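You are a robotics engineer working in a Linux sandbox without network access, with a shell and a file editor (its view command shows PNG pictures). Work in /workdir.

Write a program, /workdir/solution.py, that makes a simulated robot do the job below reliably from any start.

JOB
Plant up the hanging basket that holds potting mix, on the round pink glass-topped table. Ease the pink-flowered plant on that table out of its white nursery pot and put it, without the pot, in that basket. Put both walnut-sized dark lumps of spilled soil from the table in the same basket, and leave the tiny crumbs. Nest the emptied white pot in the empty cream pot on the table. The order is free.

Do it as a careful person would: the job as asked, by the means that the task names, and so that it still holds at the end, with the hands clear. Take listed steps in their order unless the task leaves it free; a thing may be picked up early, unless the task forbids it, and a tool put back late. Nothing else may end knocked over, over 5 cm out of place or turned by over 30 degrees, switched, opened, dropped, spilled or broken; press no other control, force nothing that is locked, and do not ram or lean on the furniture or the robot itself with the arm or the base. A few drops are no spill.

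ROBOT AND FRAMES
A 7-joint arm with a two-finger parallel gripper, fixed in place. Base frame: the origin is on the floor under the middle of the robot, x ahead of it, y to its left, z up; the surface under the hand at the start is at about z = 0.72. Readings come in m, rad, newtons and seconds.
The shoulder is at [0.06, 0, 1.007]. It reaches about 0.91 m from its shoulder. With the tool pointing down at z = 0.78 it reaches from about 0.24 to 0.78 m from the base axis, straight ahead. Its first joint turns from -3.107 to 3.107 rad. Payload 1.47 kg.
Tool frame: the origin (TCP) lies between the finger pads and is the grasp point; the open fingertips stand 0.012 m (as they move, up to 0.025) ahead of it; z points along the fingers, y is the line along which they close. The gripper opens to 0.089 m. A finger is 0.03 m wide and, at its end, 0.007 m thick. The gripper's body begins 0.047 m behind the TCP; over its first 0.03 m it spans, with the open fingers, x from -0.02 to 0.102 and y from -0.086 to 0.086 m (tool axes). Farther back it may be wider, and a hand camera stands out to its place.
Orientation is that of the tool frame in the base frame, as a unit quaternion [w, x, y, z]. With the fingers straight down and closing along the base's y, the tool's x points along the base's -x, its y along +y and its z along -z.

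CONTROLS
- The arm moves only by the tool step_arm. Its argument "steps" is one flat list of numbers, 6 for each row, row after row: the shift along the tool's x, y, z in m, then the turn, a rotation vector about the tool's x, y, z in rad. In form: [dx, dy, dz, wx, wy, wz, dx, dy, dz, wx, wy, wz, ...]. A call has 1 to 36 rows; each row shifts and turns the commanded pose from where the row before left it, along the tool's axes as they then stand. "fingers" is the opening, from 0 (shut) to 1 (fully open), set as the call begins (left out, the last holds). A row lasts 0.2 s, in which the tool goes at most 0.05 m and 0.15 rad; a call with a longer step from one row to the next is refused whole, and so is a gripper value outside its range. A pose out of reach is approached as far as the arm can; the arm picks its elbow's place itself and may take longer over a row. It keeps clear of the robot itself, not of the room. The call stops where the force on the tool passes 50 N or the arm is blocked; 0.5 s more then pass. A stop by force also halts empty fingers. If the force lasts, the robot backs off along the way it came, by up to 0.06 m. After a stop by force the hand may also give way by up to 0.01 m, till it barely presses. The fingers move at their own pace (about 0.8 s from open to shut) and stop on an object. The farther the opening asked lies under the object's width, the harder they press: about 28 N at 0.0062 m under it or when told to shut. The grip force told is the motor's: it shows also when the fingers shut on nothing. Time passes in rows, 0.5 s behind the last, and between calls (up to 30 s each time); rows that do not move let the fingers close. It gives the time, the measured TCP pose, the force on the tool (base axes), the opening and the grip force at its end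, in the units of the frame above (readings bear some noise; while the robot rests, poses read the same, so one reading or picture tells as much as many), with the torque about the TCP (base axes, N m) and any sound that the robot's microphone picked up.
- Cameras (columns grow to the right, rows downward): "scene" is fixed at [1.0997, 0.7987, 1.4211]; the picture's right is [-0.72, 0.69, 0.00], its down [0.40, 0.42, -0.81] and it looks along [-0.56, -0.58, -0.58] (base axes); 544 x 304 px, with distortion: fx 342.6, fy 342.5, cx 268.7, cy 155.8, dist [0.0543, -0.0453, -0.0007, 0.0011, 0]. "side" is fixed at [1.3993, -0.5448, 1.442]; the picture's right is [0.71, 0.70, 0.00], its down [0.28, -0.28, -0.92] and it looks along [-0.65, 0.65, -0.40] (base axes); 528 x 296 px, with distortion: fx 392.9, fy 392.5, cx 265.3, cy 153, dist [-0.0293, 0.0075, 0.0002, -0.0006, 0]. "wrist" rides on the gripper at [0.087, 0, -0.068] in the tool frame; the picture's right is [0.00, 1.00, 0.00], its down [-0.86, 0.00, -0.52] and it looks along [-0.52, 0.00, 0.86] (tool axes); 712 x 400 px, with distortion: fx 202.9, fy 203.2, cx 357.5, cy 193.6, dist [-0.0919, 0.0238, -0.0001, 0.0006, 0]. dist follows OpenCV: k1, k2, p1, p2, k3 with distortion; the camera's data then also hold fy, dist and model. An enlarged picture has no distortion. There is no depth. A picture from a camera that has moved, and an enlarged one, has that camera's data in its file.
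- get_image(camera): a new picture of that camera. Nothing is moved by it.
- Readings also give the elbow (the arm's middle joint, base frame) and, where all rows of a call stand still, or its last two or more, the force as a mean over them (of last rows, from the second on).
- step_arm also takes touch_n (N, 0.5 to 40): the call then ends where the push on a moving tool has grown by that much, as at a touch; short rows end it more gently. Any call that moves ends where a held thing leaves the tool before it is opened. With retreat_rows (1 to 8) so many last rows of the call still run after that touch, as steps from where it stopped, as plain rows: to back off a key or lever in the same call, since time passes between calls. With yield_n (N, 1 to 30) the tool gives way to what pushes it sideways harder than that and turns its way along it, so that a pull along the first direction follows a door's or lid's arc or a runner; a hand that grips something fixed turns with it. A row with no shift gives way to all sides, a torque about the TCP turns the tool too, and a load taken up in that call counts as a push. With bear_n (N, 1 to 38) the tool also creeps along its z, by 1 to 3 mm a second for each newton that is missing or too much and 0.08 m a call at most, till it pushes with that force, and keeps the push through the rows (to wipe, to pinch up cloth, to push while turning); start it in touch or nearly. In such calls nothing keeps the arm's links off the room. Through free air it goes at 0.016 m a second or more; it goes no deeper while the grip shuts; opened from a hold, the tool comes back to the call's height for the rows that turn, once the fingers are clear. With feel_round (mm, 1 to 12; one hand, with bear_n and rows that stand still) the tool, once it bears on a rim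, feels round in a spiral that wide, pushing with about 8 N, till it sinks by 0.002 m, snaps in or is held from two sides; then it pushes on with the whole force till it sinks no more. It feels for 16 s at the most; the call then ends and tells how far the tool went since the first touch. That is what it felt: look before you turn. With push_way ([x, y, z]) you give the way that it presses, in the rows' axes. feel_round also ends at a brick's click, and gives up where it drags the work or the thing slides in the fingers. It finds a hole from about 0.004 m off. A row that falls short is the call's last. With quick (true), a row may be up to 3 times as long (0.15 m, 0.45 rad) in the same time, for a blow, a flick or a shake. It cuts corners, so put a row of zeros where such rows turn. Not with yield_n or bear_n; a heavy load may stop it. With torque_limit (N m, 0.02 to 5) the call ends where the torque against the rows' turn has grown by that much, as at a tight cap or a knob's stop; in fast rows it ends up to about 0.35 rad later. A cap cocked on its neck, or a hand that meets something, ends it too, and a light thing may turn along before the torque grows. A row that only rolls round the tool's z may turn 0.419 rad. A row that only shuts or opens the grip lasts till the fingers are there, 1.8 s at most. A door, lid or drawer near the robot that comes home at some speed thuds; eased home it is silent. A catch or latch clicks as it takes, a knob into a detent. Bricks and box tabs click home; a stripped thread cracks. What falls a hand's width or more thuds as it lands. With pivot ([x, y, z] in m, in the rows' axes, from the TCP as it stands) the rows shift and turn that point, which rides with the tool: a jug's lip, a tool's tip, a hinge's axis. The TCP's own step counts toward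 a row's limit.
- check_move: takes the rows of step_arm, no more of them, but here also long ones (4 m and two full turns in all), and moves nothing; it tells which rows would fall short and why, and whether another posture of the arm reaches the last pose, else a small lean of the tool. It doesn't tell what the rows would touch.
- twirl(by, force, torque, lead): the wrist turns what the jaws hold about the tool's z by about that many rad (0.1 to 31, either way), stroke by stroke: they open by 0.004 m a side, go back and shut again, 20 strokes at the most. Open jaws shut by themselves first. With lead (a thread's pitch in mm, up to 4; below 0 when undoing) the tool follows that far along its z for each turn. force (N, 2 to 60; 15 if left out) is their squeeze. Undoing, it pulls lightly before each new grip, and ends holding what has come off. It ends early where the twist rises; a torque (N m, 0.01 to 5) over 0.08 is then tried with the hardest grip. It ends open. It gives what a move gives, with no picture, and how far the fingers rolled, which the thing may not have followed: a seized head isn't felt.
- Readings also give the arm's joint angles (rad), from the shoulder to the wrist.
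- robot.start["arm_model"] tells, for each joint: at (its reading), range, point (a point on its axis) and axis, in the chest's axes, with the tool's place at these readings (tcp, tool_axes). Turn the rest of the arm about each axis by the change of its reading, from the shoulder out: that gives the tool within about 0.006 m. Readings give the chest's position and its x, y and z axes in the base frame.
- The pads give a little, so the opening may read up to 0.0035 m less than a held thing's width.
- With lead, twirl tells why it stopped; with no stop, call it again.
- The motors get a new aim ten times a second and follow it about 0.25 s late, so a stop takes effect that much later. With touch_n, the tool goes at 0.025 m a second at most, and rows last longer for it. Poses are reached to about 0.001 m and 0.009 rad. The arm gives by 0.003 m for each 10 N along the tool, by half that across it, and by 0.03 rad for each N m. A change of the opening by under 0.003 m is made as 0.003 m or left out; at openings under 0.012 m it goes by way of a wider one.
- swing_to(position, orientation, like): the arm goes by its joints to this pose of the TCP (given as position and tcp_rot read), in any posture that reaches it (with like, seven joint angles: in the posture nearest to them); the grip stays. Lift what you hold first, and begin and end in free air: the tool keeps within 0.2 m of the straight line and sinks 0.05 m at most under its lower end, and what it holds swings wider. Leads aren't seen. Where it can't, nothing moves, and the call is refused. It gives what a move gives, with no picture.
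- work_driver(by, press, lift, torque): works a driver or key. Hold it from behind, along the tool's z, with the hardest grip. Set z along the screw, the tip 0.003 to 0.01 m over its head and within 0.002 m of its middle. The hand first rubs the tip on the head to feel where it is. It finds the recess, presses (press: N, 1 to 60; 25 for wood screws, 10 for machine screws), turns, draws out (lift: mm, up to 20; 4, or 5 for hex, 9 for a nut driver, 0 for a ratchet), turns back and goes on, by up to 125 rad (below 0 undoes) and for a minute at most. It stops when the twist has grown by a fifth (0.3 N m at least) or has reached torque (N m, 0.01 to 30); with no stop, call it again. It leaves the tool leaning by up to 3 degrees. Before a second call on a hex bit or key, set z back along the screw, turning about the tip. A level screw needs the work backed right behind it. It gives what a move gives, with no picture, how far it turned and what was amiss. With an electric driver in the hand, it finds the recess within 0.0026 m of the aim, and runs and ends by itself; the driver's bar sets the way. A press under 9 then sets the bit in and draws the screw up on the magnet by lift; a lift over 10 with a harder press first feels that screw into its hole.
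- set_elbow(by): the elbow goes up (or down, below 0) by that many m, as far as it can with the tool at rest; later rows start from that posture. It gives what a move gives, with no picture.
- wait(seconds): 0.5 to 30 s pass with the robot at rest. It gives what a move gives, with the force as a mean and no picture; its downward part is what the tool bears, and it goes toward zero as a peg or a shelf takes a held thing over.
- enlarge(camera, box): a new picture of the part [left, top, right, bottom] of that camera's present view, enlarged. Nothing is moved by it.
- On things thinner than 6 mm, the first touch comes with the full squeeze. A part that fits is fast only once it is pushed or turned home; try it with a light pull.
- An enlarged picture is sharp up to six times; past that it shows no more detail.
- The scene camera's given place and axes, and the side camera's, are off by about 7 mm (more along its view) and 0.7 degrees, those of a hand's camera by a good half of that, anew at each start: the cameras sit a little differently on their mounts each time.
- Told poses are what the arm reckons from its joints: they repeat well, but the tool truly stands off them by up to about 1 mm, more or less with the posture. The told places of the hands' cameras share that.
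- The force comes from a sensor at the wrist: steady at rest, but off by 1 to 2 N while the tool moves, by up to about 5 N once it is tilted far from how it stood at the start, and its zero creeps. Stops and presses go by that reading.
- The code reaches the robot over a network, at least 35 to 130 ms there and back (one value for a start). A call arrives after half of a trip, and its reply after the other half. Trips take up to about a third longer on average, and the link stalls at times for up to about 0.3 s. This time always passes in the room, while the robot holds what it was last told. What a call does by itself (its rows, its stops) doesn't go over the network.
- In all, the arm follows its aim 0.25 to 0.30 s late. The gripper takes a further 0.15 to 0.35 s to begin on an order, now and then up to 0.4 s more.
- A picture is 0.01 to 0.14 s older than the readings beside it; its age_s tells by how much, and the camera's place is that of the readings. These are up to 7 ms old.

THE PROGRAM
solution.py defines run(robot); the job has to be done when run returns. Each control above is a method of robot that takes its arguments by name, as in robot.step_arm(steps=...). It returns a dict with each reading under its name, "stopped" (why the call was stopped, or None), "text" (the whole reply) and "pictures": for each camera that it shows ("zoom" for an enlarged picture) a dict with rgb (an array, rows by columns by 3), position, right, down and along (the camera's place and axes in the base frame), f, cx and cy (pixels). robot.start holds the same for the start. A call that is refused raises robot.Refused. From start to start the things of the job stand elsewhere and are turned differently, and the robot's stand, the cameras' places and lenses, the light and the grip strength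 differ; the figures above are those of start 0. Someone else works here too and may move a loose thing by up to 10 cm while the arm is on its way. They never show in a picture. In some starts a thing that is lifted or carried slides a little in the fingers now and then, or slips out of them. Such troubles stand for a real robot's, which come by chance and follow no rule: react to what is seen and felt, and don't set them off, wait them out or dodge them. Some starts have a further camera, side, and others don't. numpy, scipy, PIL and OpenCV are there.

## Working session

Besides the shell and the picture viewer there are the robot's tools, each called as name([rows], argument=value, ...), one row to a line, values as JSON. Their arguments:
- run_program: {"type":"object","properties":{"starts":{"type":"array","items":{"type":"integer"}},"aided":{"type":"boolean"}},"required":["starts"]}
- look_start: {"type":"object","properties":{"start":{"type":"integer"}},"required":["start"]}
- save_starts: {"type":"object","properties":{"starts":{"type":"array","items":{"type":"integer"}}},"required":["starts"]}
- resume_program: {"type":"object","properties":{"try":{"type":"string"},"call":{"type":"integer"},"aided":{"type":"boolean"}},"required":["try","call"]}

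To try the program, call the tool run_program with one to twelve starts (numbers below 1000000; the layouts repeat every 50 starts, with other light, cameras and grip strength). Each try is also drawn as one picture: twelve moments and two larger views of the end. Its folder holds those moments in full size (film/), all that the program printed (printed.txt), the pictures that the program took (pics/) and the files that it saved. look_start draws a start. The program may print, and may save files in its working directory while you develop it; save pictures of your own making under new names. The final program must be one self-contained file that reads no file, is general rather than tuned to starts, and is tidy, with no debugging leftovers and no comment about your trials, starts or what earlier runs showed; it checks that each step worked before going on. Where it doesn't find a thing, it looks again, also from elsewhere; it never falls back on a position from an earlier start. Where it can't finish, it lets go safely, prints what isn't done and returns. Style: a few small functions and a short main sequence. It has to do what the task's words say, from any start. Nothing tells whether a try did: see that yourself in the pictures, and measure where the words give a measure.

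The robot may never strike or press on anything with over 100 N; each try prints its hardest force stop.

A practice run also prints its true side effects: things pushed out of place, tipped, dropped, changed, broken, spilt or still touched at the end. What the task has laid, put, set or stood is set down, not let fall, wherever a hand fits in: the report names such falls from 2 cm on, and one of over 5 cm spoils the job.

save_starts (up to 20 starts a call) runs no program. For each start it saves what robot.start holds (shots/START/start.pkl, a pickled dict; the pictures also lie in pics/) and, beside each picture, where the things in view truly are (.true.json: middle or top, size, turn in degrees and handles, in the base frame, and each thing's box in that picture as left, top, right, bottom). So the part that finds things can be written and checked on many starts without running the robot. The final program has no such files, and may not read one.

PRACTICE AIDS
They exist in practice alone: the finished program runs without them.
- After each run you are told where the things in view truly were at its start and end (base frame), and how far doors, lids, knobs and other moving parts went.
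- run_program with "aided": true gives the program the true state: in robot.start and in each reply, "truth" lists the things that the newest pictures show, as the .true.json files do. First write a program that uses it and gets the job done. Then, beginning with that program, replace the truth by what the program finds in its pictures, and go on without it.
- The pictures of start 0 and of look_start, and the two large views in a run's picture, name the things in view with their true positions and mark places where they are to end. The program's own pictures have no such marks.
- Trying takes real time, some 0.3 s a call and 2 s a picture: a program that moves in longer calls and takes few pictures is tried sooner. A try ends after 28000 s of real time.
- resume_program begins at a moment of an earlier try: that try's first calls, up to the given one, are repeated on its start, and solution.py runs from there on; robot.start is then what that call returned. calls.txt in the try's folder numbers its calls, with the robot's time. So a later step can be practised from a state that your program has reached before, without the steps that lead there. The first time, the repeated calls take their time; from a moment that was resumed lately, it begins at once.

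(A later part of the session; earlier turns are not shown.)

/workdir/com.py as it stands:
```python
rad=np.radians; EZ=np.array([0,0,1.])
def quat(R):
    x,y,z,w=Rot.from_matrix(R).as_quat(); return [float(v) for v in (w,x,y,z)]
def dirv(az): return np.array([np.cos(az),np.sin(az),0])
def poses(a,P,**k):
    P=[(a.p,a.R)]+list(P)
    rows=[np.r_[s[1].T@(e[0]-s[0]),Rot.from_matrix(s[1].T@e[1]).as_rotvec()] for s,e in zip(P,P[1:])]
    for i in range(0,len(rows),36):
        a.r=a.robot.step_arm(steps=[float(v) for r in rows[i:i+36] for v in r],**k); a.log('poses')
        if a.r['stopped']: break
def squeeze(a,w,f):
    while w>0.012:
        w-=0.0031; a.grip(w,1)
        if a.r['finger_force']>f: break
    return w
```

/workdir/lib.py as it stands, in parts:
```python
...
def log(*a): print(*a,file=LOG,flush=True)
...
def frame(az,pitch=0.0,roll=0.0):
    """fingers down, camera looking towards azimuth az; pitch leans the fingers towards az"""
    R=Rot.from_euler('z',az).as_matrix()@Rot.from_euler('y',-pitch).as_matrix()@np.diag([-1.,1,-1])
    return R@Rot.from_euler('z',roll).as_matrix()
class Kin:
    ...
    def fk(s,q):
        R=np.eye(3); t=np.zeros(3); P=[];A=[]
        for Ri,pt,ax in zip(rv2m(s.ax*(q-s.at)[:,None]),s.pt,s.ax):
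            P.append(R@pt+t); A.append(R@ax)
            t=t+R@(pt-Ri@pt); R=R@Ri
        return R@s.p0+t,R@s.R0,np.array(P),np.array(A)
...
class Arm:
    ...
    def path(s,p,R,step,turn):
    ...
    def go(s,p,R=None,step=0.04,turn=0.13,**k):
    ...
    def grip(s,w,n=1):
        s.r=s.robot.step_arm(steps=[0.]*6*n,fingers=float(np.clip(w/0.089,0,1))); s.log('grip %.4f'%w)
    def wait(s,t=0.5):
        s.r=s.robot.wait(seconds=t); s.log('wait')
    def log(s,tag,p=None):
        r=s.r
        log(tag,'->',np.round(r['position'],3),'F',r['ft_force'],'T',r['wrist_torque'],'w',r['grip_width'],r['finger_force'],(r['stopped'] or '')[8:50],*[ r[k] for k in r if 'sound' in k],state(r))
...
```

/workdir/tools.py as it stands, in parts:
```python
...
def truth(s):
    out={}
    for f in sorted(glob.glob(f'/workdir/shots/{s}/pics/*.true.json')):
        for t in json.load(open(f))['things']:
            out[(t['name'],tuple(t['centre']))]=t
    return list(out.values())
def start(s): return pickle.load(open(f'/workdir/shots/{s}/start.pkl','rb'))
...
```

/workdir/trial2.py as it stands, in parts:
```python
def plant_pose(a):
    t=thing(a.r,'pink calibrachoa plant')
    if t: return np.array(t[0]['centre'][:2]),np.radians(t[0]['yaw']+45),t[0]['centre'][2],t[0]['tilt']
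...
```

View /workdir/start0/pics/000_scene.png

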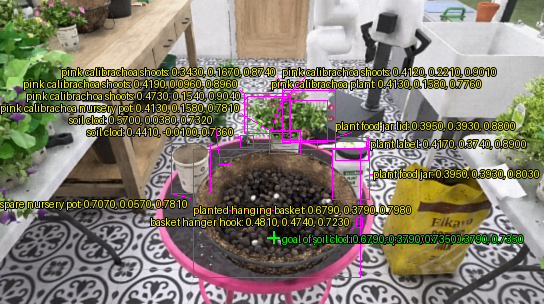

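View /workdir/start0/pics/000_wrist.png

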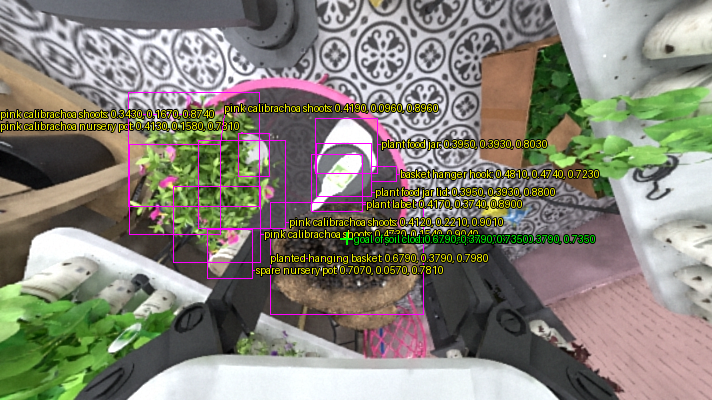

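View /workdir/start0/pics/000_side.png

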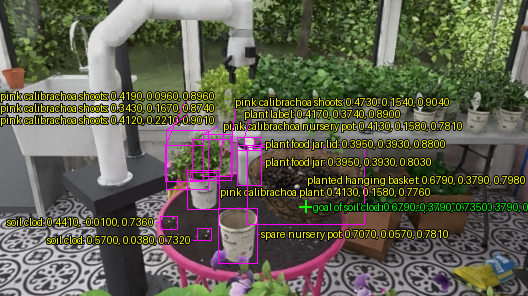

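```bash
cd /workdir; python3 -c "
import json
for c in ['scene']:
    d=json.load(open('shots/0/pics/000_%s.true.json'%c)) if __import__('os').path.exists('shots/0/pics/000_%s.true.json'%c) else None
    print(d if d is None else '\n'.join(json.dumps(t) for t in (d if isinstance(d,list) else d.get('things',d))))
"; ls shots/0 shots/0/pics; cat tools.py pics.py; cat e9.py; cat e20.py
```

```text
{"name": "pink calibrachoa plant", "centre": [0.413, 0.158, 0.776], "size": [0.091, 0.091, 0.105], "yaw": -45.0, "tilt": 0, "foot_top_z": [0.724, 0.829], "box": [271, 131, 297, 139]}
{"name": "planted hanging basket", "centre": [0.679, 0.379, 0.798], "size": [0.382, 0.372, 0.155], "yaw": -35.0, "tilt": 0, "foot_top_z": [0.72, 0.875], "box": [193, 149, 360, 277]}
{"name": "soil clod", "centre": [0.441, -0.01, 0.736], "size": [0.049, 0.04, 0.032], "yaw": 29.0, "tilt": 0, "foot_top_z": [0.72, 0.752], "box": [240, 135, 253, 147]}
{"name": "soil clod", "centre": [0.57, 0.038, 0.732], "size": [0.041, 0.039, 0.025], "yaw": -29.0, "tilt": 0, "foot_top_z": [0.72, 0.745], "box": [219, 157, 231, 164]}
{"name": "pink calibrachoa nursery pot", "centre": [0.413, 0.158, 0.781], "size": [0.107, 0.107, 0.122], "yaw": -165.0, "tilt": 0, "foot_top_z": [0.72, 0.842], "box": [269, 130, 300, 153]}
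{"name": "spare nursery pot", "centre": [0.707, 0.057, 0.781], "size": [0.107, 0.107, 0.122], "yaw": -45.0, "tilt": 0, "foot_top_z": [0.72, 0.842], "box": [171, 143, 210, 193]}
{"name": "plant label", "centre": [0.417, 0.374, 0.89], "size": [0.036, 0.001, 0.135], "yaw": 51.0, "tilt": 90, "foot_top_z": [0.889, 0.89], "box": [317, 141, 366, 149]}
{"name": "plant food jar lid", "centre": [0.395, 0.393, 0.88], "size": [0.086, 0.086, 0.019], "yaw": -39.0, "tilt": 0, "foot_top_z": [0.87, 0.889], "box": [335, 137, 368, 160]}
{"name": "pink calibrachoa shoots", "centre": [0.412, 0.221, 0.901], "moves": "turns", "axis": [-1.0, 0.0, 0.0], "pivot": [0.413, 0.168, 0.829], "now": 0.2, "shut_open": [0.0, -50.0], "box": [282, 100, 327, 142]}
{"name": "plant food jar", "centre": [0.395, 0.393, 0.803], "size": [0.089, 0.089, 0.166], "yaw": -39.0, "tilt": 0, "foot_top_z": [0.72, 0.886], "box": [332, 148, 369, 199]}
{"name": "pink calibrachoa shoots", "centre": [0.343, 0.167, 0.874], "moves": "turns", "axis": [0.0, -1.0, 0.0], "pivot": [0.403, 0.158, 0.829], "now": 0.2, "shut_open": [0.0, -50.0], "box": [282, 90, 335, 140]}
{"name": "pink calibrachoa shoots", "centre": [0.473, 0.154, 0.904], "moves": "turns", "axis": [0.0, 1.0, 0.0], "pivot": [0.423, 0.158, 0.829], "now": 0.1, "shut_open": [0.0, -50.0], "box": [247, 96, 290, 143]}
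{"name": "pink calibrachoa shoots", "centre": [0.419, 0.096, 0.896], "moves": "turns", "axis": [1.0, 0.0, 0.0], "pivot": [0.413, 0.148, 0.829], "now": 0.1, "shut_open": [0.0, -50.0], "box": [244, 93, 289, 133]}
{"name": "basket hanger hook", "centre": [0.481, 0.474, 0.723], "size": [0.045, 0.076, 0.008], "yaw": 15.0, "tilt": 0, "foot_top_z": [0.719, 0.727], "box": [356, 217, 362, 227]}
shots/0:
pics
start.pkl

shots/0/pics:
000_scene.json
000_scene.png
000_scene.true.json
000_side.json
000_side.png
000_side.true.json
000_wrist.json
000_wrist.png
000_wrist.true.json
import json,pickle,glob,numpy as np,cv2
from PIL import Image
def truth(s):
    out={}
    for f in sorted(glob.glob(f'/workdir/shots/{s}/pics/*.true.json')):
        for t in json.load(open(f))['things']:
            out[(t['name'],tuple(t['centre']))]=t
    return list(out.values())
def start(s): return pickle.load(open(f'/workdir/shots/{s}/start.pkl','rb'))
def sheet(ims,cols,path,scale=1):
    h=max(i.shape[0] for i in ims); w=max(i.shape[1] for i in ims)
    rows=(len(ims)+cols-1)//cols
    S=np.zeros((rows*h,cols*w,3),np.uint8)
    for k,i in enumerate(ims):
        S[k//cols*h:k//cols*h+i.shape[0],k%cols*w:k%cols*w+i.shape[1]]=i
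    if scale!=1: S=cv2.resize(S,None,fx=scale,fy=scale,interpolation=cv2.INTER_CUBIC if scale>1 else cv2.INTER_AREA)
    Image.fromarray(S).save(path)
import sys
from tools import *
d=sys.argv[1]; pat=sys.argv[2] if len(sys.argv)>2 else '*'; cols=int(sys.argv[3]) if len(sys.argv)>3 else 2; sc=float(sys.argv[4]) if len(sys.argv)>4 else 1
fs=[f for f in sorted(glob.glob(f'/workdir/runs/{d}/pics/{pat}.png')) if '/000_' not in f]
print([f.split('/')[-1] for f in fs])
sheet([np.array(Image.open(f).convert('RGB')) for f in fs],cols,'/workdir/v/p.png',sc)
def run(robot):
    a=Arm(robot); k=which(robot)
    a.go([0.42,0.1,1.12],frame(-1.5))
    P,yaw,_,_=plant_pose(a); Rz=Rot.from_euler('z',yaw).as_matrix()
    at=lambda x,y,z: np.r_[P,z+0.025]+Rz@[x,y,0]
    R=frame(yaw+np.pi/2)
    a.grip(0.0); a.go(at(0.024,0.006,1.0),R); a.go(at(0.024,0.006,0.975),R)
    follow(a,[at(0.024,0.006,0.94)],R,0.002,touch_n=12)
    follow(a,[at(0.0,0.0,0.935)],R,0.002,touch_n=12)
    def show(t): print(t,'%.3f w %.3f %d'%(a.p[2]-0.025,a.r['grip_width'],a.r['finger_force']),a.F,shs(a),state(a.r).split('pot')[0][5:])
    if k==0:
        follow(a,[at(0,0,0.905)],R,0.003); show('')
        for z,w in ((0.905,0.03),(0.905,0.06),(0.905,0.089),(0.89,0.089),(0.88,0.089),(0.87,0.089),(0.86,0.089),(0.85,0.089),(0.84,0.089),(0.83,0.089)):
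            a.grip(w); a.go(at(0,0,z),R,step=0.003,touch_n=10); show('')
            if a.F[2]>15: break
    else:
        R=frame(yaw+np.pi/4); a.go(a.p,R,turn=0.05)
        z=0.91
        for i in range(14):
            a.go(at(0,0,z),R,step=0.003,touch_n=10); show('c')
            if a.F[2]>15: break
            a.grip(0.035); show(' o'); a.go(at(0,0,z-0.007),R,step=0.003,touch_n=10); a.grip(0.0)
            z=a.p[2]-0.025-0.003
            if z<0.825: break
    robot.enlarge(camera='side',box=[130,70,280,225]); robot.enlarge(camera='scene',box=[210,50,360,180]); robot.get_image(camera='wrist')
    a.go(a.p+[0,0,0.15],R,step=0.01)
def scoop(a,az,pitch=42,h=0.025,send=0.012):
    P=np.r_[plant_pose(a)[0],0.72+h]; u=dirv(az); R=frame(az,rad(pitch))
    a.go(P-0.16*u+[0,0,0.3],R,fingers=1.0); a.go(P-0.12*u+[0,0,0.05],R,step=0.02); a.go(P-0.09*u,R,step=0.01); log(a.q)
    a.robot.get_image(camera='wrist')
    for s in np.r_[-0.06,-0.04,np.arange(-0.03,send+0.001,0.007)]: a.go(P+s*u,R,step=0.004)
    a.robot.get_image(camera='wrist'); a.robot.enlarge(camera='side',box=[110,100,270,200])
    a.grip(0.08); a.grip(0.074); a.wait()
    E=P*[1,1,0]+0.0375*u+[0,0,0.72]; ax=np.cross(EZ,u); p0=a.p
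    for t0 in range(0,50,10):
        poses(a,[(E+rv2m(ax*rad(t))@(p0-E),rv2m(ax*rad(t))@R) for t in np.arange(t0+2,t0+10.1,2)])
    a.robot.get_image(camera='wrist'); a.robot.enlarge(camera='side',box=[110,100,270,200]); a.wait()
def run(robot):
    a=Arm(robot)
    scoop(a,rad(-55))
```

```bash
cd /workdir; cat e15.py; echo ------; cat e16.py; echo -----; cat e18.py; ls runs | tail -20; cat runs/030_start0/calls.txt | tail -5; cut -c1-600 st0.py
```

```text
rad=np.radians
def quat(R):
    x,y,z,w=Rot.from_matrix(R).as_quat(); return [float(v) for v in (w,x,y,z)]
def swing(a,p,R,like):
    a.r=a.robot.swing_to(position=[float(v) for v in p],orientation=quat(R),like=[float(v) for v in like]); a.log('swing'); log(a.q)
def side(a,az,b,h,send,roll=50):
    P=plant_pose(a)[0]
    az=rad(az); R=frame(az,rad(90-b),np.pi); Rr=frame(az,rad(90-b),np.pi+rad(roll)); u=np.array([np.cos(az),np.sin(az),0]); p=np.r_[P,0.72+h]
    log('SIDE',np.degrees(az),b,h)
    a.go(p-0.17*u+[0,0,0.1],R,fingers=0.0)
    a.go(p-0.15*u+[0,0,0.03],Rr); log(a.q)
    a.go(p-0.075*u+[0,0,0.005],Rr,step=0.02)
    a.go(p-0.075*u,R,turn=0.08); log(a.q)
    a.grip(0.089,1)
    for s in np.arange(0.06,send-0.001,-0.01): a.go(p-s*u,R,step=0.004)
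    log(a.q)
    return P,u,R
def run(robot):
    a=Arm(robot); k=which(robot)
    a.go([0.42,-0.12,1.15],frame(rad(-90)))
    swing(a,[0.45,-0.05,1.0],frame(rad(90),rad(80),np.pi),[-0.5,0.3,0,1.9,-1.55,-1.2,-0.29])
    P,u,R=side(a,100 if k==32 else 120,17,0.032,0.0)
    robot.get_image(camera='wrist'); robot.enlarge(camera='side',box=[170,140,310,230] if k==32 else [200,100,340,190])
    a.grip(0.082,1); a.wait(); a.grip(0.076,1); a.wait()
    a.go(a.p+[0,0,0.03],R,step=0.01); a.wait()
    robot.get_image(camera='wrist'); robot.enlarge(camera='side',box=[170,140,310,230] if k==32 else [200,100,340,190])
------
def run(robot):
    a=Arm(robot)
    B=np.array(thing(a.r,'planted hanging basket')[0]['centre'])
    cl=thing(a.r,'soil clod')
    a.go(np.r_[B[:2]-[0.0,0.06],1.12],frame(rad(100),rad(0))); robot.enlarge(camera='wrist',box=[200,0,520,260])
    for i,c in enumerate(cl):
        az=rad(c['yaw'])
        az=min((az,az+np.pi),key=lambda t:abs((t-rad(150)+np.pi)%(2*np.pi)-np.pi))
        R=frame(az); p=np.r_[c['centre'][:2],0.745]
        a.go(np.r_[p[:2],1.08],R,fingers=0.7); a.go(p+[0,0,0.05],R); a.go(p,R,step=0.01)
        squeeze(a,0.05,3); a.wait()
        a.go(np.r_[p[:2],1.05],R)
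        q=np.r_[B[:2]+0.09*dirv(rad(-60 if i else 130))[:2],1.05]; R=frame(rad(100),rad(0))
        a.go(q,R); a.go(q-[0,0,0.17],R); a.go(q-[0,0,0.28],R,step=0.004,touch_n=1.5)
        a.grip(a.r['grip_width']+0.012); a.go(q,R)
    a.go(np.r_[B[:2]-[0.0,0.06],1.12],frame(rad(100),rad(0))); robot.enlarge(camera='wrist',box=[200,0,520,260])
    a.go([0.45,0.16,1.12],frame(rad(-45))); robot.get_image(camera='side'); a.wait()
-----
def run(robot):
    a=Arm(robot); a.kin=Kin(ST0)
    B=np.array([0.679,0.379]); p=np.array([0.571,0.04,0.7445]); R=frame(rad(-19+90+0))
    a.go([0.571,0.0,1.05],R,fingers=0.7); a.go(p+[0,0,0.06],R); robot.enlarge(camera='wrist',box=[280,130,440,220]); a.go(p,R,step=0.01)
    squeeze(a,0.05,9); a.wait()
    a.go(np.r_[p[:2],1.0],R)
    q=np.r_[B+0.1*dirv(rad(-70))[:2],1.0]; R=frame(rad(65),rad(20))
    a.go(q,R); a.go(q-[0,0,0.12],R); a.go(q-[0,0,0.24],R,step=0.004,touch_n=1.5)
    a.grip(a.r['grip_width']+0.012); a.go(q+[0,0,0.02],R); a.go(np.r_[B-[0.05,0.2],1.05],R)
    a.go([0.45,0.16,1.1],frame(rad(-45))); robot.get_image(camera='side'); a.wait()
017_start0
017_start32
018_start0
018_start32
019_start0
020_start0
020_start32
021_start0
021_start32
022_start32
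023_start32
024_start32
025_start32
026_start32
027_start32
028_start32
029_start0
030_start0
031_start0
032_start0
53 113.8 s step_arm
54 115.5 s step_arm
55 122.9 s step_arm
56 123.0 s get_image
57 124.1 s wait
ST0={'arm_model': {'at': [0.97564, 0.08762, 0.00279, 1.50901, -0.00105, 1.54601, -2.16386], 'range': [[-3.05433, 3.05433], [-2.02458, 2.05949], [-3.05433, 3.05433], [-0.05236, 3.15905], [-3.05433, 3.05433], [-1.65806, 3.10669], [-3.05433, 3.05433]], 'point': [[0.06, 0.0, 0.0], [0.06, 0.0, 0.0], [0.0744, 0.0212, 0.2919], [0.1036, 0.0646, 0.2873], [0.2959, 0.3503, 0.3559], [0.2959, 0.3503, 0.3559], [0.3383, 0.4132, 0.2589]], 'axis': [[0.0, 0.0, 1.0], [-0.8281, 0.5606, 0.0], [0.049, 0.0724, 0.9962], [-0.8296, 0.5583, 0.0002], [0.5582, 0.8293, -0.0258], [-0.8296, 0.5583, -0.0008], [0.0002, -0.0012
```

```bash
cd /workdir; cat >> com.py <<'EOF'
def swing(a,p,R,like):
    a.r=a.robot.swing_to(position=[float(v) for v in p],orientation=quat(R),like=[float(v) for v in like]); a.log('swing'); log(a.q)
def up(az,b,roll=0): return frame(rad(az),rad(90-b),np.pi+rad(roll))
def pics(a,box=[110,90,290,210]):
    a.robot.get_image(camera='wrist'); a.robot.enlarge(camera='side',box=box)
EOF
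cat > e21.py <<'EOF'
def side(a,az,b,h,send,roll=50):
    P=plant_pose(a)[0]
    R=up(az,b); Rr=up(az,b+5,roll); u=dirv(rad(az)); p=np.r_[P,0.72+h]
    log('SIDE',az,b,h)
    a.go(p-0.17*u+[0,0,0.1],R,fingers=0.0)
    a.go(p-0.15*u+[0,0,0.03],Rr); log(a.q)
    a.go(p-0.075*u+[0,0,0.005],Rr,step=0.02)
    a.go(p-0.075*u,R,turn=0.08); log(a.q)
    a.grip(0.089,1)
    for s in [0.05,0.03,0.02,0.015,0.01,0.005,0.0]:
        if s>=send: a.go(p-s*u,R,step=0.004)
    log(a.q)
    return P,u,R
def run(robot):
    a=Arm(robot)
    a.go([0.42,-0.12,1.15],frame(rad(-90)))
    swing(a,[0.45,-0.05,1.0],up(90,10),[-0.5,0.3,0,1.9,-1.55,-1.2,-0.29])
    P,u,R=side(a,95,12,0.038,0.005)
    pics(a)
    a.grip(0.075,1); a.wait()
    p=a.p
    a.go(p+[0,0,0.01],up(95,7),step=0.005); a.go(p+[0,0,0.03],up(95,0),step=0.005); a.wait()
    pics(a)
    a.go(p+[0,0,0.08],up(95,0),step=0.01); a.wait()
EOF
cat lib.py st0.py trial2.py com.py e21.py > solution.py
```

```text
(no output)
```

resume_program(try="runs/030_start0", call=57, aided=true)

```text
start 0: the program ran to its end; ended at 160 s after 24 calls; force stops 0; side effects: pink main shoots2 is still touched; pink main pot is still touched; picture: runs/033_start0/film.png
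truly, at the start (base frame, m): pink calibrachoa plant middle [0.413, 0.158, 0.776], turned -45.0 degrees; planted hanging basket middle [0.679, 0.379, 0.798], turned -35.0 degrees; soil clod middle [0.441, -0.01, 0.736], turned 29.0 degrees; soil clod middle [0.57, 0.038, 0.732], turned -29.0 degrees; pink calibrachoa nursery pot middle [0.413, 0.158, 0.781], turned -165.0 degrees; spare nursery pot middle [0.707, 0.057, 0.781], turned -45.0 degrees; plant label middle [0.417, 0.374, 0.89], turned 51.0 degrees; plant food jar lid middle [0.395, 0.393, 0.88], turned -39.0 degrees; pink calibrachoa shoots middle [0.412, 0.221, 0.901], turned to 0.2 degrees (shut 0.0, open -50.0); plant food jar middle [0.395, 0.393, 0.803], turned -39.0 degrees; pink calibrachoa shoots middle [0.343, 0.167, 0.874], turned to 0.2 degrees (shut 0.0, open -50.0); pink calibrachoa shoots middle [0.473, 0.154, 0.904], turned to 0.1 degrees (shut 0.0, open -50.0); pink calibrachoa shoots middle [0.419, 0.096, 0.896], turned to 0.1 degrees (shut 0.0, open -50.0); basket hanger hook middle [0.481, 0.474, 0.723], turned 15.0 degrees
truly, at the end (base frame, m): pink calibrachoa plant middle [0.412, 0.16, 0.86], turned -50.0 degrees; planted hanging basket middle [0.679, 0.379, 0.798], turned -35.0 degrees; soil clod middle [0.596, 0.397, 0.804], turned 39.0 degrees; soil clod middle [0.715, 0.289, 0.827], turned -22.0 degrees; pink calibrachoa nursery pot middle [0.413, 0.159, 0.865], turned -167.0 degrees; spare nursery pot middle [0.708, 0.057, 0.781], turned -46.0 degrees; soil crumb middle [0.341, 0.168, 0.725], turned -45.0 degrees; pink calibrachoa shoots middle [0.344, 0.158, 0.96], turned to 0.2 degrees (shut 0.0, open -50.0); pink calibrachoa shoots middle [0.416, 0.098, 0.983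], turned to -16.5 degrees (shut 0.0, open -50.0); pink calibrachoa shoots middle [0.474, 0.13, 0.984], turned to 0.2 degrees (shut 0.0, open -50.0); pink calibrachoa shoots middle [0.418, 0.201, 0.994], turned to 0.3 degrees (shut 0.0, open -50.0); soil crumb middle [0.336, 0.272, 0.725], turned -45.0 degrees; soil crumb middle [0.339, 0.305, 0.724], turned -45.0 degrees; plant label middle [0.417, 0.374, 0.89], turned 51.0 degrees; plant food jar lid middle [0.395, 0.393, 0.88], turned -39.0 degrees; plant food jar middle [0.395, 0.393, 0.803], turned -39.0 degrees
truly, parts that move: pink calibrachoa shoots turns from 0 (shut) to -50 (open) degrees: 0.2 at the start, 0.2 to 0.2 on the way, 0.2 at the end; pink calibrachoa shoots turns from 0 (shut) to -50 (open) degrees: 0.2 at the start, 0.2 to 0.2 on the way, 0.2 at the end; pink calibrachoa shoots turns from 0 (shut) to -50 (open) degrees: 0.1 at the start, 0.1 to 0.1 on the way, 0.1 at the end; pink calibrachoa shoots turns from 0 (shut) to -50 (open) degrees: 0.1 at the start, -6.9 to 0.1 on the way, -6.9 at the end; pink calibrachoa shoots turns from 0 (shut) to -50 (open) degrees: 0.2 at the start, 0.2 to 0.2 on the way, 0.2 at the end; pink calibrachoa shoots turns from 0 (shut) to -50 (open) degrees: -13.8 at the start, -13.8 to -13.8 on the way, -13.8 at the end; pink calibrachoa shoots turns from 0 (shut) to -50 (open) degrees: 0.1 at the start, 0.1 to 0.1 on the way, 0.1 at the end; pink calibrachoa shoots turns from 0 (shut) to -50 (open) degrees: 0.2 at the start, 0.2 to 0.2 on the way, 0.2 at the end
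```

```bash
cd /workdir; cat runs/033_start0/log.txt; python3 pics.py 033_start0 '*' 2 0.8
```

```text
go -> [ 0.42 -0.12  1.15] F [0.4, 0.1, 0.1] T [-0.04, 0.06, 0.0] w 0.0504 0.1  | pl [0.413, 0.158, 0.776] y-45 t0 pot [0.413, 0.158, 0.781] t0 sh 0.1 0.2 0.2 0.1
swing -> [ 0.45  -0.05   1.001] F [1.8, 2.9, -0.2] T [-0.05, 0.06, 0.22] w 0.0504 0.0  | pl [0.413, 0.158, 0.776] y-45 t0 pot [0.413, 0.158, 0.781] t0 sh 0.1 0.2 0.2 0.1
[-1.161  0.976  0.853  1.553 -2.583 -1.525  1.004]
SIDE 95 12 0.038
go -> [ 0.428 -0.011  0.857] F [1.5, 2.6, 0.0] T [-0.09, 0.05, 0.21] w 0.0 20.5  | pl [0.413, 0.158, 0.776] y-45 t0 pot [0.413, 0.158, 0.781] t0 sh 0.1 0.2 0.2 0.1
go -> [0.425 0.008 0.789] F [1.3, 2.5, 0.2] T [-0.14, 0.06, 0.17] w 0.0 19.9  | pl [0.413, 0.158, 0.776] y-45 t0 pot [0.413, 0.158, 0.781] t0 sh 0.1 0.2 0.2 0.1
[-0.88   1.203  0.456  1.618 -2.604 -1.293  1.443]
go -> [0.42  0.083 0.763] F [1.2, 2.4, -0.1] T [-0.11, 0.06, 0.17] w 0.0 20.7  | pl [0.413, 0.158, 0.776] y-45 t0 pot [0.413, 0.158, 0.781] t0 sh 0.1 0.2 0.2 0.1
go -> [0.42  0.083 0.758] F [1.6, 2.7, 0.2] T [-0.11, 0.06, 0.22] w 0.0 20.1  | pl [0.413, 0.158, 0.776] y-45 t0 pot [0.413, 0.158, 0.781] t0 sh 0.1 0.2 0.2 0.1
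[-0.911  1.388  0.625  1.662 -2.686 -1.126  0.614]
grip 0.0890 -> [0.42  0.083 0.758] F [1.5, 2.7, 0.1] T [-0.1, 0.06, 0.21] w 0.0887 0.0  | pl [0.413, 0.158, 0.776] y-45 t0 pot [0.413, 0.158, 0.781] t0 sh 0.1 0.2 0.2 0.1
go -> [0.417 0.108 0.758] F [1.7, 2.4, -0.1] T [-0.05, 0.07, 0.22] w 0.0887 0.0  | pl [0.413, 0.158, 0.776] y-45 t0 pot [0.413, 0.158, 0.781] t0 sh 0.1 0.2 0.2 -6.9
go -> [0.416 0.129 0.758] F [1.5, 1.8, -0.5] T [0.04, 0.06, 0.2] w 0.0887 0.1  | pl [0.412, 0.158, 0.776] y-47 t0 pot [0.413, 0.158, 0.781] t0 sh 0.1 0.2 0.2 -13.8
go -> [0.414 0.138 0.758] F [1.3, 2.1, -0.3] T [-0.02, 0.05, 0.18] w 0.0887 0.0  | pl [0.411, 0.159, 0.777] y-48 t1 pot [0.413, 0.158, 0.781] t0 sh 0.1 0.2 0.2 -14.8
go -> [0.414 0.143 0.758] F [1.2, 1.7, -0.2] T [0.05, 0.07, 0.25] w 0.0887 0.1  | pl [0.411, 0.16, 0.777] y-49 t1 pot [0.413, 0.159, 0.781] t0 sh 0.1 0.2 0.2 -15.5
go -> [0.414 0.148 0.758] F [1.5, 1.9, -0.5] T [0.05, 0.07, 0.24] w 0.0887 0.1  | pl [0.411, 0.162, 0.778] y-49 t2 pot [0.413, 0.161, 0.782] t1 sh 0.1 0.2 0.2 -15.8
go -> [0.414 0.153 0.758] F [1.4, 1.7, -0.4] T [0.05, 0.05, 0.19] w 0.0887 0.0  | pl [0.411, 0.164, 0.778] y-50 t4 pot [0.413, 0.163, 0.783] t3 sh 0.2 0.2 0.2 -14.8
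[-0.853  1.395  0.672  1.784 -2.623 -0.958  0.581]
grip 0.0750 -> [0.414 0.153 0.758] F [1.2, 1.2, 1.1] T [0.08, 0.05, 0.17] w 0.086 26.7  | pl [0.411, 0.164, 0.778] y-50 t3 pot [0.413, 0.163, 0.783] t2 sh 0.2 0.3 0.2 -16.4
wait -> [0.414 0.153 0.758] F [1.5, 1.7, 1.5] T [0.1, 0.04, 0.18] w 0.086 26.4  | pl [0.411, 0.164, 0.778] y-50 t2 pot [0.413, 0.164, 0.782] t2 sh 0.2 0.3 0.2 -16.3
go -> [0.413 0.152 0.759] F [1.6, 2.7, -3.7] T [-0.13, 0.04, 0.21] w 0.086 26.8 in row 3: the arm was blocked (hand on som | pl [0.411, 0.163, 0.779] y-50 t2 pot [0.413, 0.162, 0.784] t1 sh 0.2 0.3 0.2 -16.3
go -> [0.418 0.147 0.774] F [1.6, 2.6, -3.8] T [-0.08, 0.03, 0.23] w 0.0857 26.9 in row 5: the arm was blocked (hand on som | pl [0.416, 0.157, 0.794] y-51 t3 pot [0.417, 0.156, 0.799] t3 sh 0.2 0.3 0.2 -16.4
wait -> [0.418 0.147 0.774] F [1.5, 2.6, -3.7] T [-0.09, 0.02, 0.21] w 0.086 26.6  | pl [0.416, 0.156, 0.794] y-51 t3 pot [0.417, 0.155, 0.799] t3 sh 0.2 0.3 0.2 -16.4
go -> [0.414 0.153 0.839] F [1.7, 2.6, -3.5] T [-0.05, 0.0, 0.24] w 0.086 27.5  | pl [0.412, 0.16, 0.861] y-50 t10 pot [0.414, 0.158, 0.865] t10 sh 0.2 0.3 0.2 -16.6
wait -> [0.414 0.153 0.839] F [1.7, 2.6, -3.5] T [-0.06, -0.01, 0.24] w 0.086 27.2  | pl [0.412, 0.16, 0.86] y-50 t10 pot [0.413, 0.159, 0.865] t10 sh 0.2 0.3 0.2 -16.5
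['096_wrist.png', '097_zoom.png', '104_wrist.png', '105_zoom.png']
```

View /workdir/v/p.png

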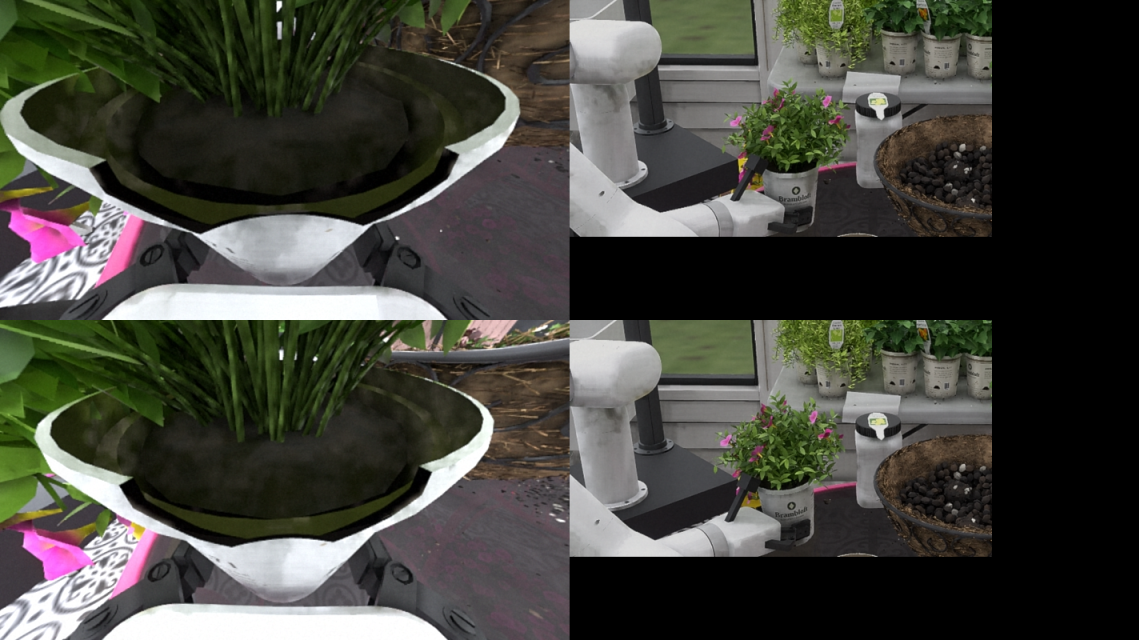

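View /workdir/runs/033_start0/film.png

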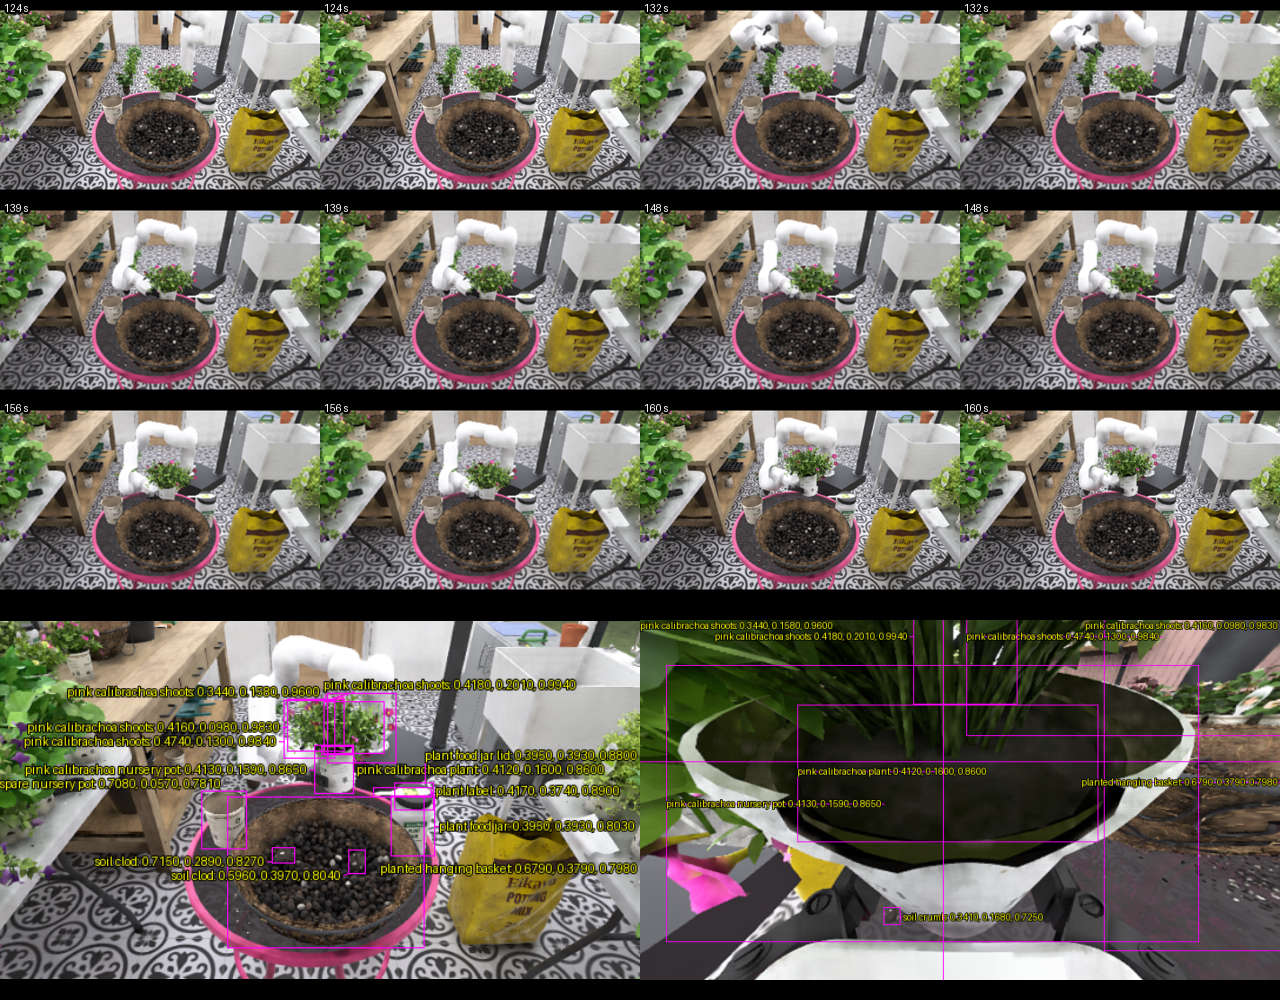

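```bash
cd /workdir; tail -26 runs/033_start0/calls.txt; ls runs/033_start0 runs/033_start0/film; cat kin1.py | head -60
```

```text
56 123.0 s get_image
57 124.7 s wait
58 127.0 s step_arm
59 131.6 s swing_to
60 133.1 s step_arm
61 135.1 s step_arm
62 136.6 s step_arm
63 139.5 s step_arm
64 141.3 s step_arm
65 143.4 s step_arm
66 145.2 s step_arm
67 146.5 s step_arm
68 147.6 s step_arm
69 148.8 s step_arm
70 149.8 s step_arm
71 149.9 s get_image
72 150.1 s enlarge
73 151.5 s step_arm
74 152.6 s wait
75 153.7 s step_arm
76 155.2 s step_arm
77 156.3 s wait
78 156.4 s get_image
79 156.5 s enlarge
80 158.6 s step_arm
81 159.7 s wait
runs/033_start0:
calls.txt
film
film.png
log.txt
pics
printed.txt
solution.py

runs/033_start0/film:
00_124s.png
01_124s.png
02_132s.png
03_132s.png
04_139s.png
05_139s.png
06_148s.png
07_148s.png
08_156s.png
09_156s.png
10_160s.png
11_160s.png
from tools import *
src=open('lib.py').read().replace("open('log.txt','w')","open('/dev/null','w')"); exec(src)
st=start(32); K=Kin(st); rad=np.radians
def sols(p,R,n=60,seed=0):
    g=np.random.default_rng(seed); out=[]
    for i in range(n):
        q=g.uniform(np.maximum(K.lim[:,0],-3),np.minimum(K.lim[:,1],3))
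        q,e=K.ik(q,p,R,40); q=(q+np.pi)%(2*np.pi)-np.pi
        if e<1e-3 and (q>K.lim[:,0]).all() and (q<K.lim[:,1]).all(): out.append(q)
    return out
if __name__=='__main__':
    print(K.lim.tolist()); print(np.round(K.pt,3)); print(st['position'])
    for az in (55,70,90,110):
        R=frame(rad(az),rad(72),np.pi); u=R[:,2]
        print('az',az)
        S=sols(np.array([0.413,0.158,0.75])-0.04*u,R,80)
        for q in sorted(S,key=lambda q:q[2]):
            P=K.fk(q)[2]
            if P[3][2]>0.95 and abs(q[2])<1.8: print('  ',np.round(q,2),'elbow',np.round(P[3],2),'w',np.round(P[5],2))
```

```bash
cd /workdir; cat > kin2.py <<'EOF'
from tools import *
src=open('lib.py').read().replace("open('log.txt','w')","open('/dev/null','w')"); exec(src)
st=start(0); K=Kin(st); rad=np.radians
def up(az,b,roll=0): return frame(rad(az),rad(90-b),np.pi+rad(roll))
def ikf(q,p,R,j3,n=40):
    q=np.array(q,float); q[2]=j3; idx=[0,1,3,4,5,6]
    for _ in range(n):
        pc,Rc,P,A=K.fk(q)
        e=np.r_[p-pc,0.3*Rot.from_matrix(R@Rc.T).as_rotvec()]
        if np.linalg.norm(e)<1e-4: break
        J=np.vstack([np.cross(A,pc-P).T,0.3*A.T])[:,idx]
        d=J.T@np.linalg.solve(J@J.T+1e-5*np.eye(6),e)
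        q[idx]+=d*min(1,0.3/max(np.abs(d).max(),1e-9))
    return q,np.linalg.norm(e)
if __name__=='__main__':
  for az in (80,95,110,125):
    u=np.array([np.cos(rad(az)),np.sin(rad(az)),0]); P=np.array([0.413,0.158,0.758])
    for j3 in (-0.8,0,0.8):
        q=np.array([0,0.3,0,1,0,0.8,-1.6]); out=[]
        for b,s,z in ((120,0.17,0.12),(90,0.15,0.02),(60,0.15,0.02),(35,0.15,0.02),(12,0.15,0.0),(12,0.0,0.0)):
            q,e=ikf(q,P-s*u+[0,0,z],up(az,b),j3)
            out.append('%5.2f %5.2f %5.2f%s'%(*q[4:],'!' if e>1e-3 else ' '))
        Pp=K.fk(q)[2]
        print(az,'%4.1f'%j3,'|'.join(out),np.round(q[:4],2),'el',np.round(Pp[3],2),'w',np.round(Pp[5],2))
EOF
python3 kin2.py
```

```text
80 -0.8 -0.70  1.20 -0.67 |-0.13  0.44 -1.27 | 0.95  0.68 -2.42 | 1.23  1.31 -2.88 | 1.38  1.97 -3.16 | 1.81  1.92 -3.01  [ 0.65  0.86 -0.8   2.47] el [0.28 0.12 1.17] w [ 0.36 -0.06  0.88]
80  0.0 -0.54  1.09 -0.81 |-0.00  0.44 -1.36 | 0.93  0.67 -2.41 | 1.08  1.09 -2.79 | 1.07  1.43 -3.00 | 1.53  1.36 -3.06  [-0.2   0.6   0.    2.46] el [ 0.26 -0.04  1.22] w [ 0.37 -0.06  0.88]
80  0.8 -0.33  1.01 -0.98 | 0.13  0.44 -1.46 | 0.92  0.66 -2.40 | 0.88  0.89 -2.66 | 0.56  0.97 -2.63 | 1.19  0.81 -2.95  [-1.06  0.86  0.8   2.49] el [ 0.21 -0.2   1.17] w [ 0.36 -0.06  0.88]
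95 -0.8 -0.78  1.05 -0.89 | 0.12  0.46 -1.72 | 0.91  0.92 -2.58 | 1.13  1.52 -2.90 | 1.30  2.07 -3.09 | 1.59  1.97 -3.02  [ 0.61  0.93 -0.8   2.26] el [0.29 0.12 1.15] w [ 0.42 -0.07  0.88]
95  0.0 -0.65  0.96 -0.99 |-0.00  0.46 -1.63 | 0.73  0.80 -2.46 | 0.87  1.21 -2.73 | 0.92  1.56 -2.88 | 1.26  1.42 -2.95  [-0.19  0.67  0.    2.28] el [ 0.28 -0.04  1.2 ] w [ 0.42 -0.07  0.88]
95  0.8 -0.49  0.88 -1.12 |-0.12  0.47 -1.54 | 0.52  0.71 -2.31 | 0.51  0.97 -2.47 | 0.35  1.18 -2.45 | 0.79  0.90 -2.68  [-1.03  0.93  0.8   2.34] el [ 0.22 -0.2   1.15] w [ 0.4  -0.07  0.88]
110 -0.8 -0.83  0.88 -1.11 | 0.33  0.52 -2.12 | 0.87  1.12 -2.72 | 1.06  1.70 -2.93 | 1.24  2.19 -3.03 | 1.42  2.05 -3.03  [ 0.59  1.02 -0.8   2.04] el [0.3  0.12 1.13] w [ 0.48 -0.06  0.88]
110  0.0 -0.74  0.82 -1.17 | 0.00  0.50 -1.88 | 0.57  0.93 -2.51 | 0.71  1.36 -2.70 | 0.79  1.72 -2.78 | 1.04  1.51 -2.87  [-0.15  0.75  0.    2.08] el [ 0.3  -0.04  1.18] w [ 0.47 -0.06  0.88]
110  0.8 -0.64  0.77 -1.25 |-0.33  0.52 -1.64 | 0.19  0.82 -2.23 | 0.24  1.15 -2.34 | 0.21  1.43 -2.34 | 0.48  1.08 -2.49  [-0.95  1.02  0.8   2.15] el [ 0.25 -0.2   1.13] w [ 0.45 -0.07  0.87]
125 -0.8 -0.84  0.70 -1.33 | 0.46  0.60 -2.44 | 0.84  1.29 -2.84 | 1.01  1.86 -2.96 | 1.23  2.32 -2.95 | 1.27  2.13 -3.06  [ 0.59  1.11 -0.8   1.82] el [0.31 0.12 1.11] w [ 0.54 -0.03  0.88]
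125  0.0 -0.81  0.68 -1.35 | 0.00  0.54 -2.10 | 0.45  1.06 -2.58 | 0.58  1.53 -2.69 | 0.69  1.92 -2.70 | 0.85  1.64 -2.82  [-0.09  0.85  0.    1.87] el [ 0.31 -0.02  1.16] w [ 0.52 -0.04  0.88]
125  0.8 -0.78  0.67 -1.37 |-0.46  0.60 -1.77 |-0.04  0.98 -2.22 | 0.05  1.37 -2.30 | 0.10  1.72 -2.30 | 0.27  1.30 -2.38  [-0.83  1.12  0.8   1.93] el [ 0.28 -0.18  1.1 ] w [ 0.5  -0.06  0.86]
```

```bash
cd /workdir; cat > lay.py <<'EOF'
from tools import *
import sys
for s in range(50):
    T=truth(s); g=lambda n:[t for t in T if t['name']==n]
    P=np.array(g('pink calibrachoa nursery pot')[0]['centre'][:2]) if g('pink calibrachoa nursery pot') else np.array(g('pink calibrachoa plant')[0]['centre'][:2])
    f=lambda n:' '.join('(%4d %4d)'%tuple((np.array(t['centre'][:2])-P)*1000) for t in g(n))
    pl=g('pink calibrachoa plant')
    st=start(s)
    print(s,np.round(P,3),'y',pl[0]['yaw'] if pl else '?','B',f('planted hanging basket'),'C',f('spare nursery pot'),'J',f('plant food jar'),'cl',f('soil clod'),'S' if 'side' in st['pictures'] else '', '%.2f'%st['chest position'][2])
EOF
python3 lay.py
```

```text
0 [0.413 0.158] y -45.0 B ( 266  221) C ( 294 -101) J ( -17  235) cl (  28 -168) ( 156 -120) S 1.01
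1 [0.378 0.264] y -45.0 B ( 265  220) C ( 294 -101) J ( -18  235) cl ( 101 -198) ( 126 -103) S 1.01
2 [0.413 0.158] y -45.0 B ( 266  221) C ( 146  -70) J  cl ( 275 -151) ( 163 -192) S 1.01
3 [0.342 0.229] y -45.0 B ( 265  221) C ( 294 -101) J  cl ( 173  -79) ( 126 -158) S 1.01
4 [0.378 0.264] y -45.0 B ( 266  220) C ( 294 -101) J ( -18  235) cl ( 206 -178) ( 111  -60) S 1.01
5 [0.378 0.193] y -45.0 B ( 265  221) C ( 294 -101) J  cl ( 199 -188) ( 154 -107) S 1.01
6 [0.413 0.229] y -45.0 B ( 266  221) C ( 294 -101) J  cl ( 102  -61) ( 191  -61) S 1.01
7 [0.342 0.229] y -45.0 B ( 265  221) C ( 294 -101) J  cl ( 163  -50) ( 108 -138) S 1.01
8 [0.378 0.193] y -45.0 B ( 265  221) C ( 294 -101) J ( -18  235) cl ( 162  -47) ( 158 -179) S 1.01
9 [0.378 0.264] y -45.0 B ( 265  220) C ( 294 -101) J  cl ( 114 -185) ( 161  -86) S 1.01
10 [0.378 0.193] y -45.0 B ( 265  221) C ( 294 -101) J ( -18  235) cl (  42 -126) ( 149  -26) S 1.01
11 [0.342 0.229] y -45.0 B ( 265  221) C ( 294 -101) J ( -18  235) cl ( 117 -144) ( 136  -35) S 1.01
12 [0.413 0.228] y -45.0 B ( 266  222) C ( 294 -101) J ( -17  236) cl (  90 -122) ( 161 -168) S 1.01
13 [0.378 0.193] y ? B ( 265  221) C ( 294 -101) J  cl (  21 -142) ( 168 -150) S 1.01
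14 [0.378 0.264] y -45.0 B ( 265  220) C ( 294 -101) J ( -18  235) cl ( 145  -48) ( 201 -149) S 1.01
15 [0.413 0.229] y -45.0 B ( 266  221) C ( 148  -75) J  cl (  50 -170) ( 255 -136) S 1.01
16 [0.378 0.264] y -45.0 B ( 265  220) C ( 294 -101) J  cl (  45 -107) ( 144  -64) S 1.01
17 [0.378 0.193] y -45.0 B ( 265  221) C ( 294 -101) J  cl (  63 -187) ( 153 -143) S 1.01
18 [0.378 0.193] y -45.0 B ( 265  221) C ( 294 -101) J  cl (   4 -157) ( 105 -159) S 1.01
19 [0.378 0.193] y -45.0 B ( 265  221) C ( 294 -101) J  cl ( 138 -110) ( 209 -153) S 1.01
20 [0.413 0.228] y -45.0 B ( 266  222) C ( 294 -101) J ( -17  236) cl ( 127  -42) ( 108 -166) S 1.01
21 [0.378 0.193] y -45.0 B ( 265  221) C ( 294 -101) J  cl (  90 -150) ( 159  -82) S 1.01
22 [0.378 0.193] y -45.0 B ( 265  221) C ( 294 -101) J  cl (  62 -140) ( 178 -130) S 1.01
23 [0.378 0.193] y -45.0 B ( 265  221) C ( 294 -101) J ( -18  235) cl ( 132  -73) ( 203 -150) S 1.01
24 [0.413 0.158] y -45.0 B ( 266  221) C ( 294 -101) J ( -17  235) cl (  67 -107) ( 136  -49) S 1.01
25 [0.342 0.228] y -45.0 B ( 265  222) C ( 294 -101) J ( -18  236) cl (  73 -149) ( 182  -80) S 1.01
26 [0.378 0.193] y ? B ( 265  221) C ( 294 -101) J  cl (  61 -188) ( 172  -90) S 1.01
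27 [0.378 0.264] y -45.0 B ( 265  220) C ( 294 -101) J ( -18  235) cl ( 164 -105) ( 203 -179) S 1.01
28 [0.413 0.228] y -45.0 B ( 266  222) C ( 294 -101) J ( -17  236) cl ( 154 -201) ( 131  -27) S 1.01
29 [0.342 0.229] y -45.0 B ( 265  221) C ( 294 -101) J  cl (  46 -178) ( 127  -70) S 1.01
30 [0.378 0.193] y ? B ( 265  221) C ( 294 -101) J ( -18  235) cl ( 154 -189) ( 112  -97) S 1.01
31 [0.413 0.229] y -45.0 B ( 266  221) C ( 294 -101) J ( -17  235) cl (   4 -157) ( 149  -61) S 1.01
32 [0.413 0.158] y -45.0 B ( 266  221) C ( 294 -101) J ( -17  235) cl (  48 -160) ( 203 -174) S 1.01
33 [0.378 0.193] y -45.0 B ( 265  221) C ( 294 -101) J  cl ( 230 -171) (  91  -91) S 1.01
34 [0.448 0.193] y -45.0 B ( 265  221) C ( 294 -101) J ( -18  235) cl ( 111 -143) ( 141  -70) S 1.01
35 [0.378 0.264] y -45.0 B ( 265  220) C ( 294 -101) J  cl (  78 -120) ( 180 -196) S 1.01
36 [0.378 0.193] y -45.0 B ( 265  221) C ( 294 -101) J ( -18  235) cl (  26 -144) ( 168  -51) S 1.01
37 [0.281 0.354] y ? B (  30  344) C ( 279  136) J (-179  153) cl ( 219  -68) ( 218   44) S 1.01
38 [0.413 0.229] y -45.0 B ( 266  221) C ( 294 -101) J  cl (  68 -119) ( 206 -187) S 1.01
39 [0.378 0.193] y ? B ( 265  221) C ( 294 -101) J ( -18  235) cl ( 184  -82) ( 115  -45) S 1.01
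40 [0.342 0.229] y -45.0 B ( 265  221) C ( 294 -101) J ( -18  235) cl (  99 -155) ( 139  -68) S 1.01
41 [0.448 0.193] y -45.0 B ( 265  221) C ( 294 -101) J ( -18  235) cl ( 146 -118) ( 141  -19) S 1.01
42 [0.378 0.193] y -45.0 B ( 265  221) C ( 294 -101) J ( -18  235) cl ( 185 -158) ( 123 -125) S 1.01
43 [0.378 0.193] y -45.0 B ( 266  220) C ( 294 -101) J ( -18  235) cl (  93 -139) ( 174 -194) S 1.01
44 [0.413 0.158] y ? B ( 266  221) C ( 294 -101) J ( -17  235) cl ( 100 -115) ( 153  -57) S 1.01
45 [0.413 0.229] y -45.0 B ( 266  221) C ( 294 -101) J ( -17  235) cl ( 153 -149) ( 107  -71) S 1.01
46 [0.413 0.158] y -45.0 B ( 266  221) C ( 294 -101) J  cl ( 166 -147) ( 148  -68) S 1.01
47 [0.378 0.193] y -45.0 B ( 265  221) C ( 294 -101) J  cl ( 206 -166) (  73  -92) S 1.01
48 [0.413 0.229] y -45.0 B ( 266  221) C ( 294 -101) J  cl ( 187 -160) ( 113 -102) S 1.01
49 [0.378 0.193] y -45.0 B ( 266  220) C ( 294 -101) J ( -18  235) cl (  40 -139) ( 152  -61) S 1.01
```

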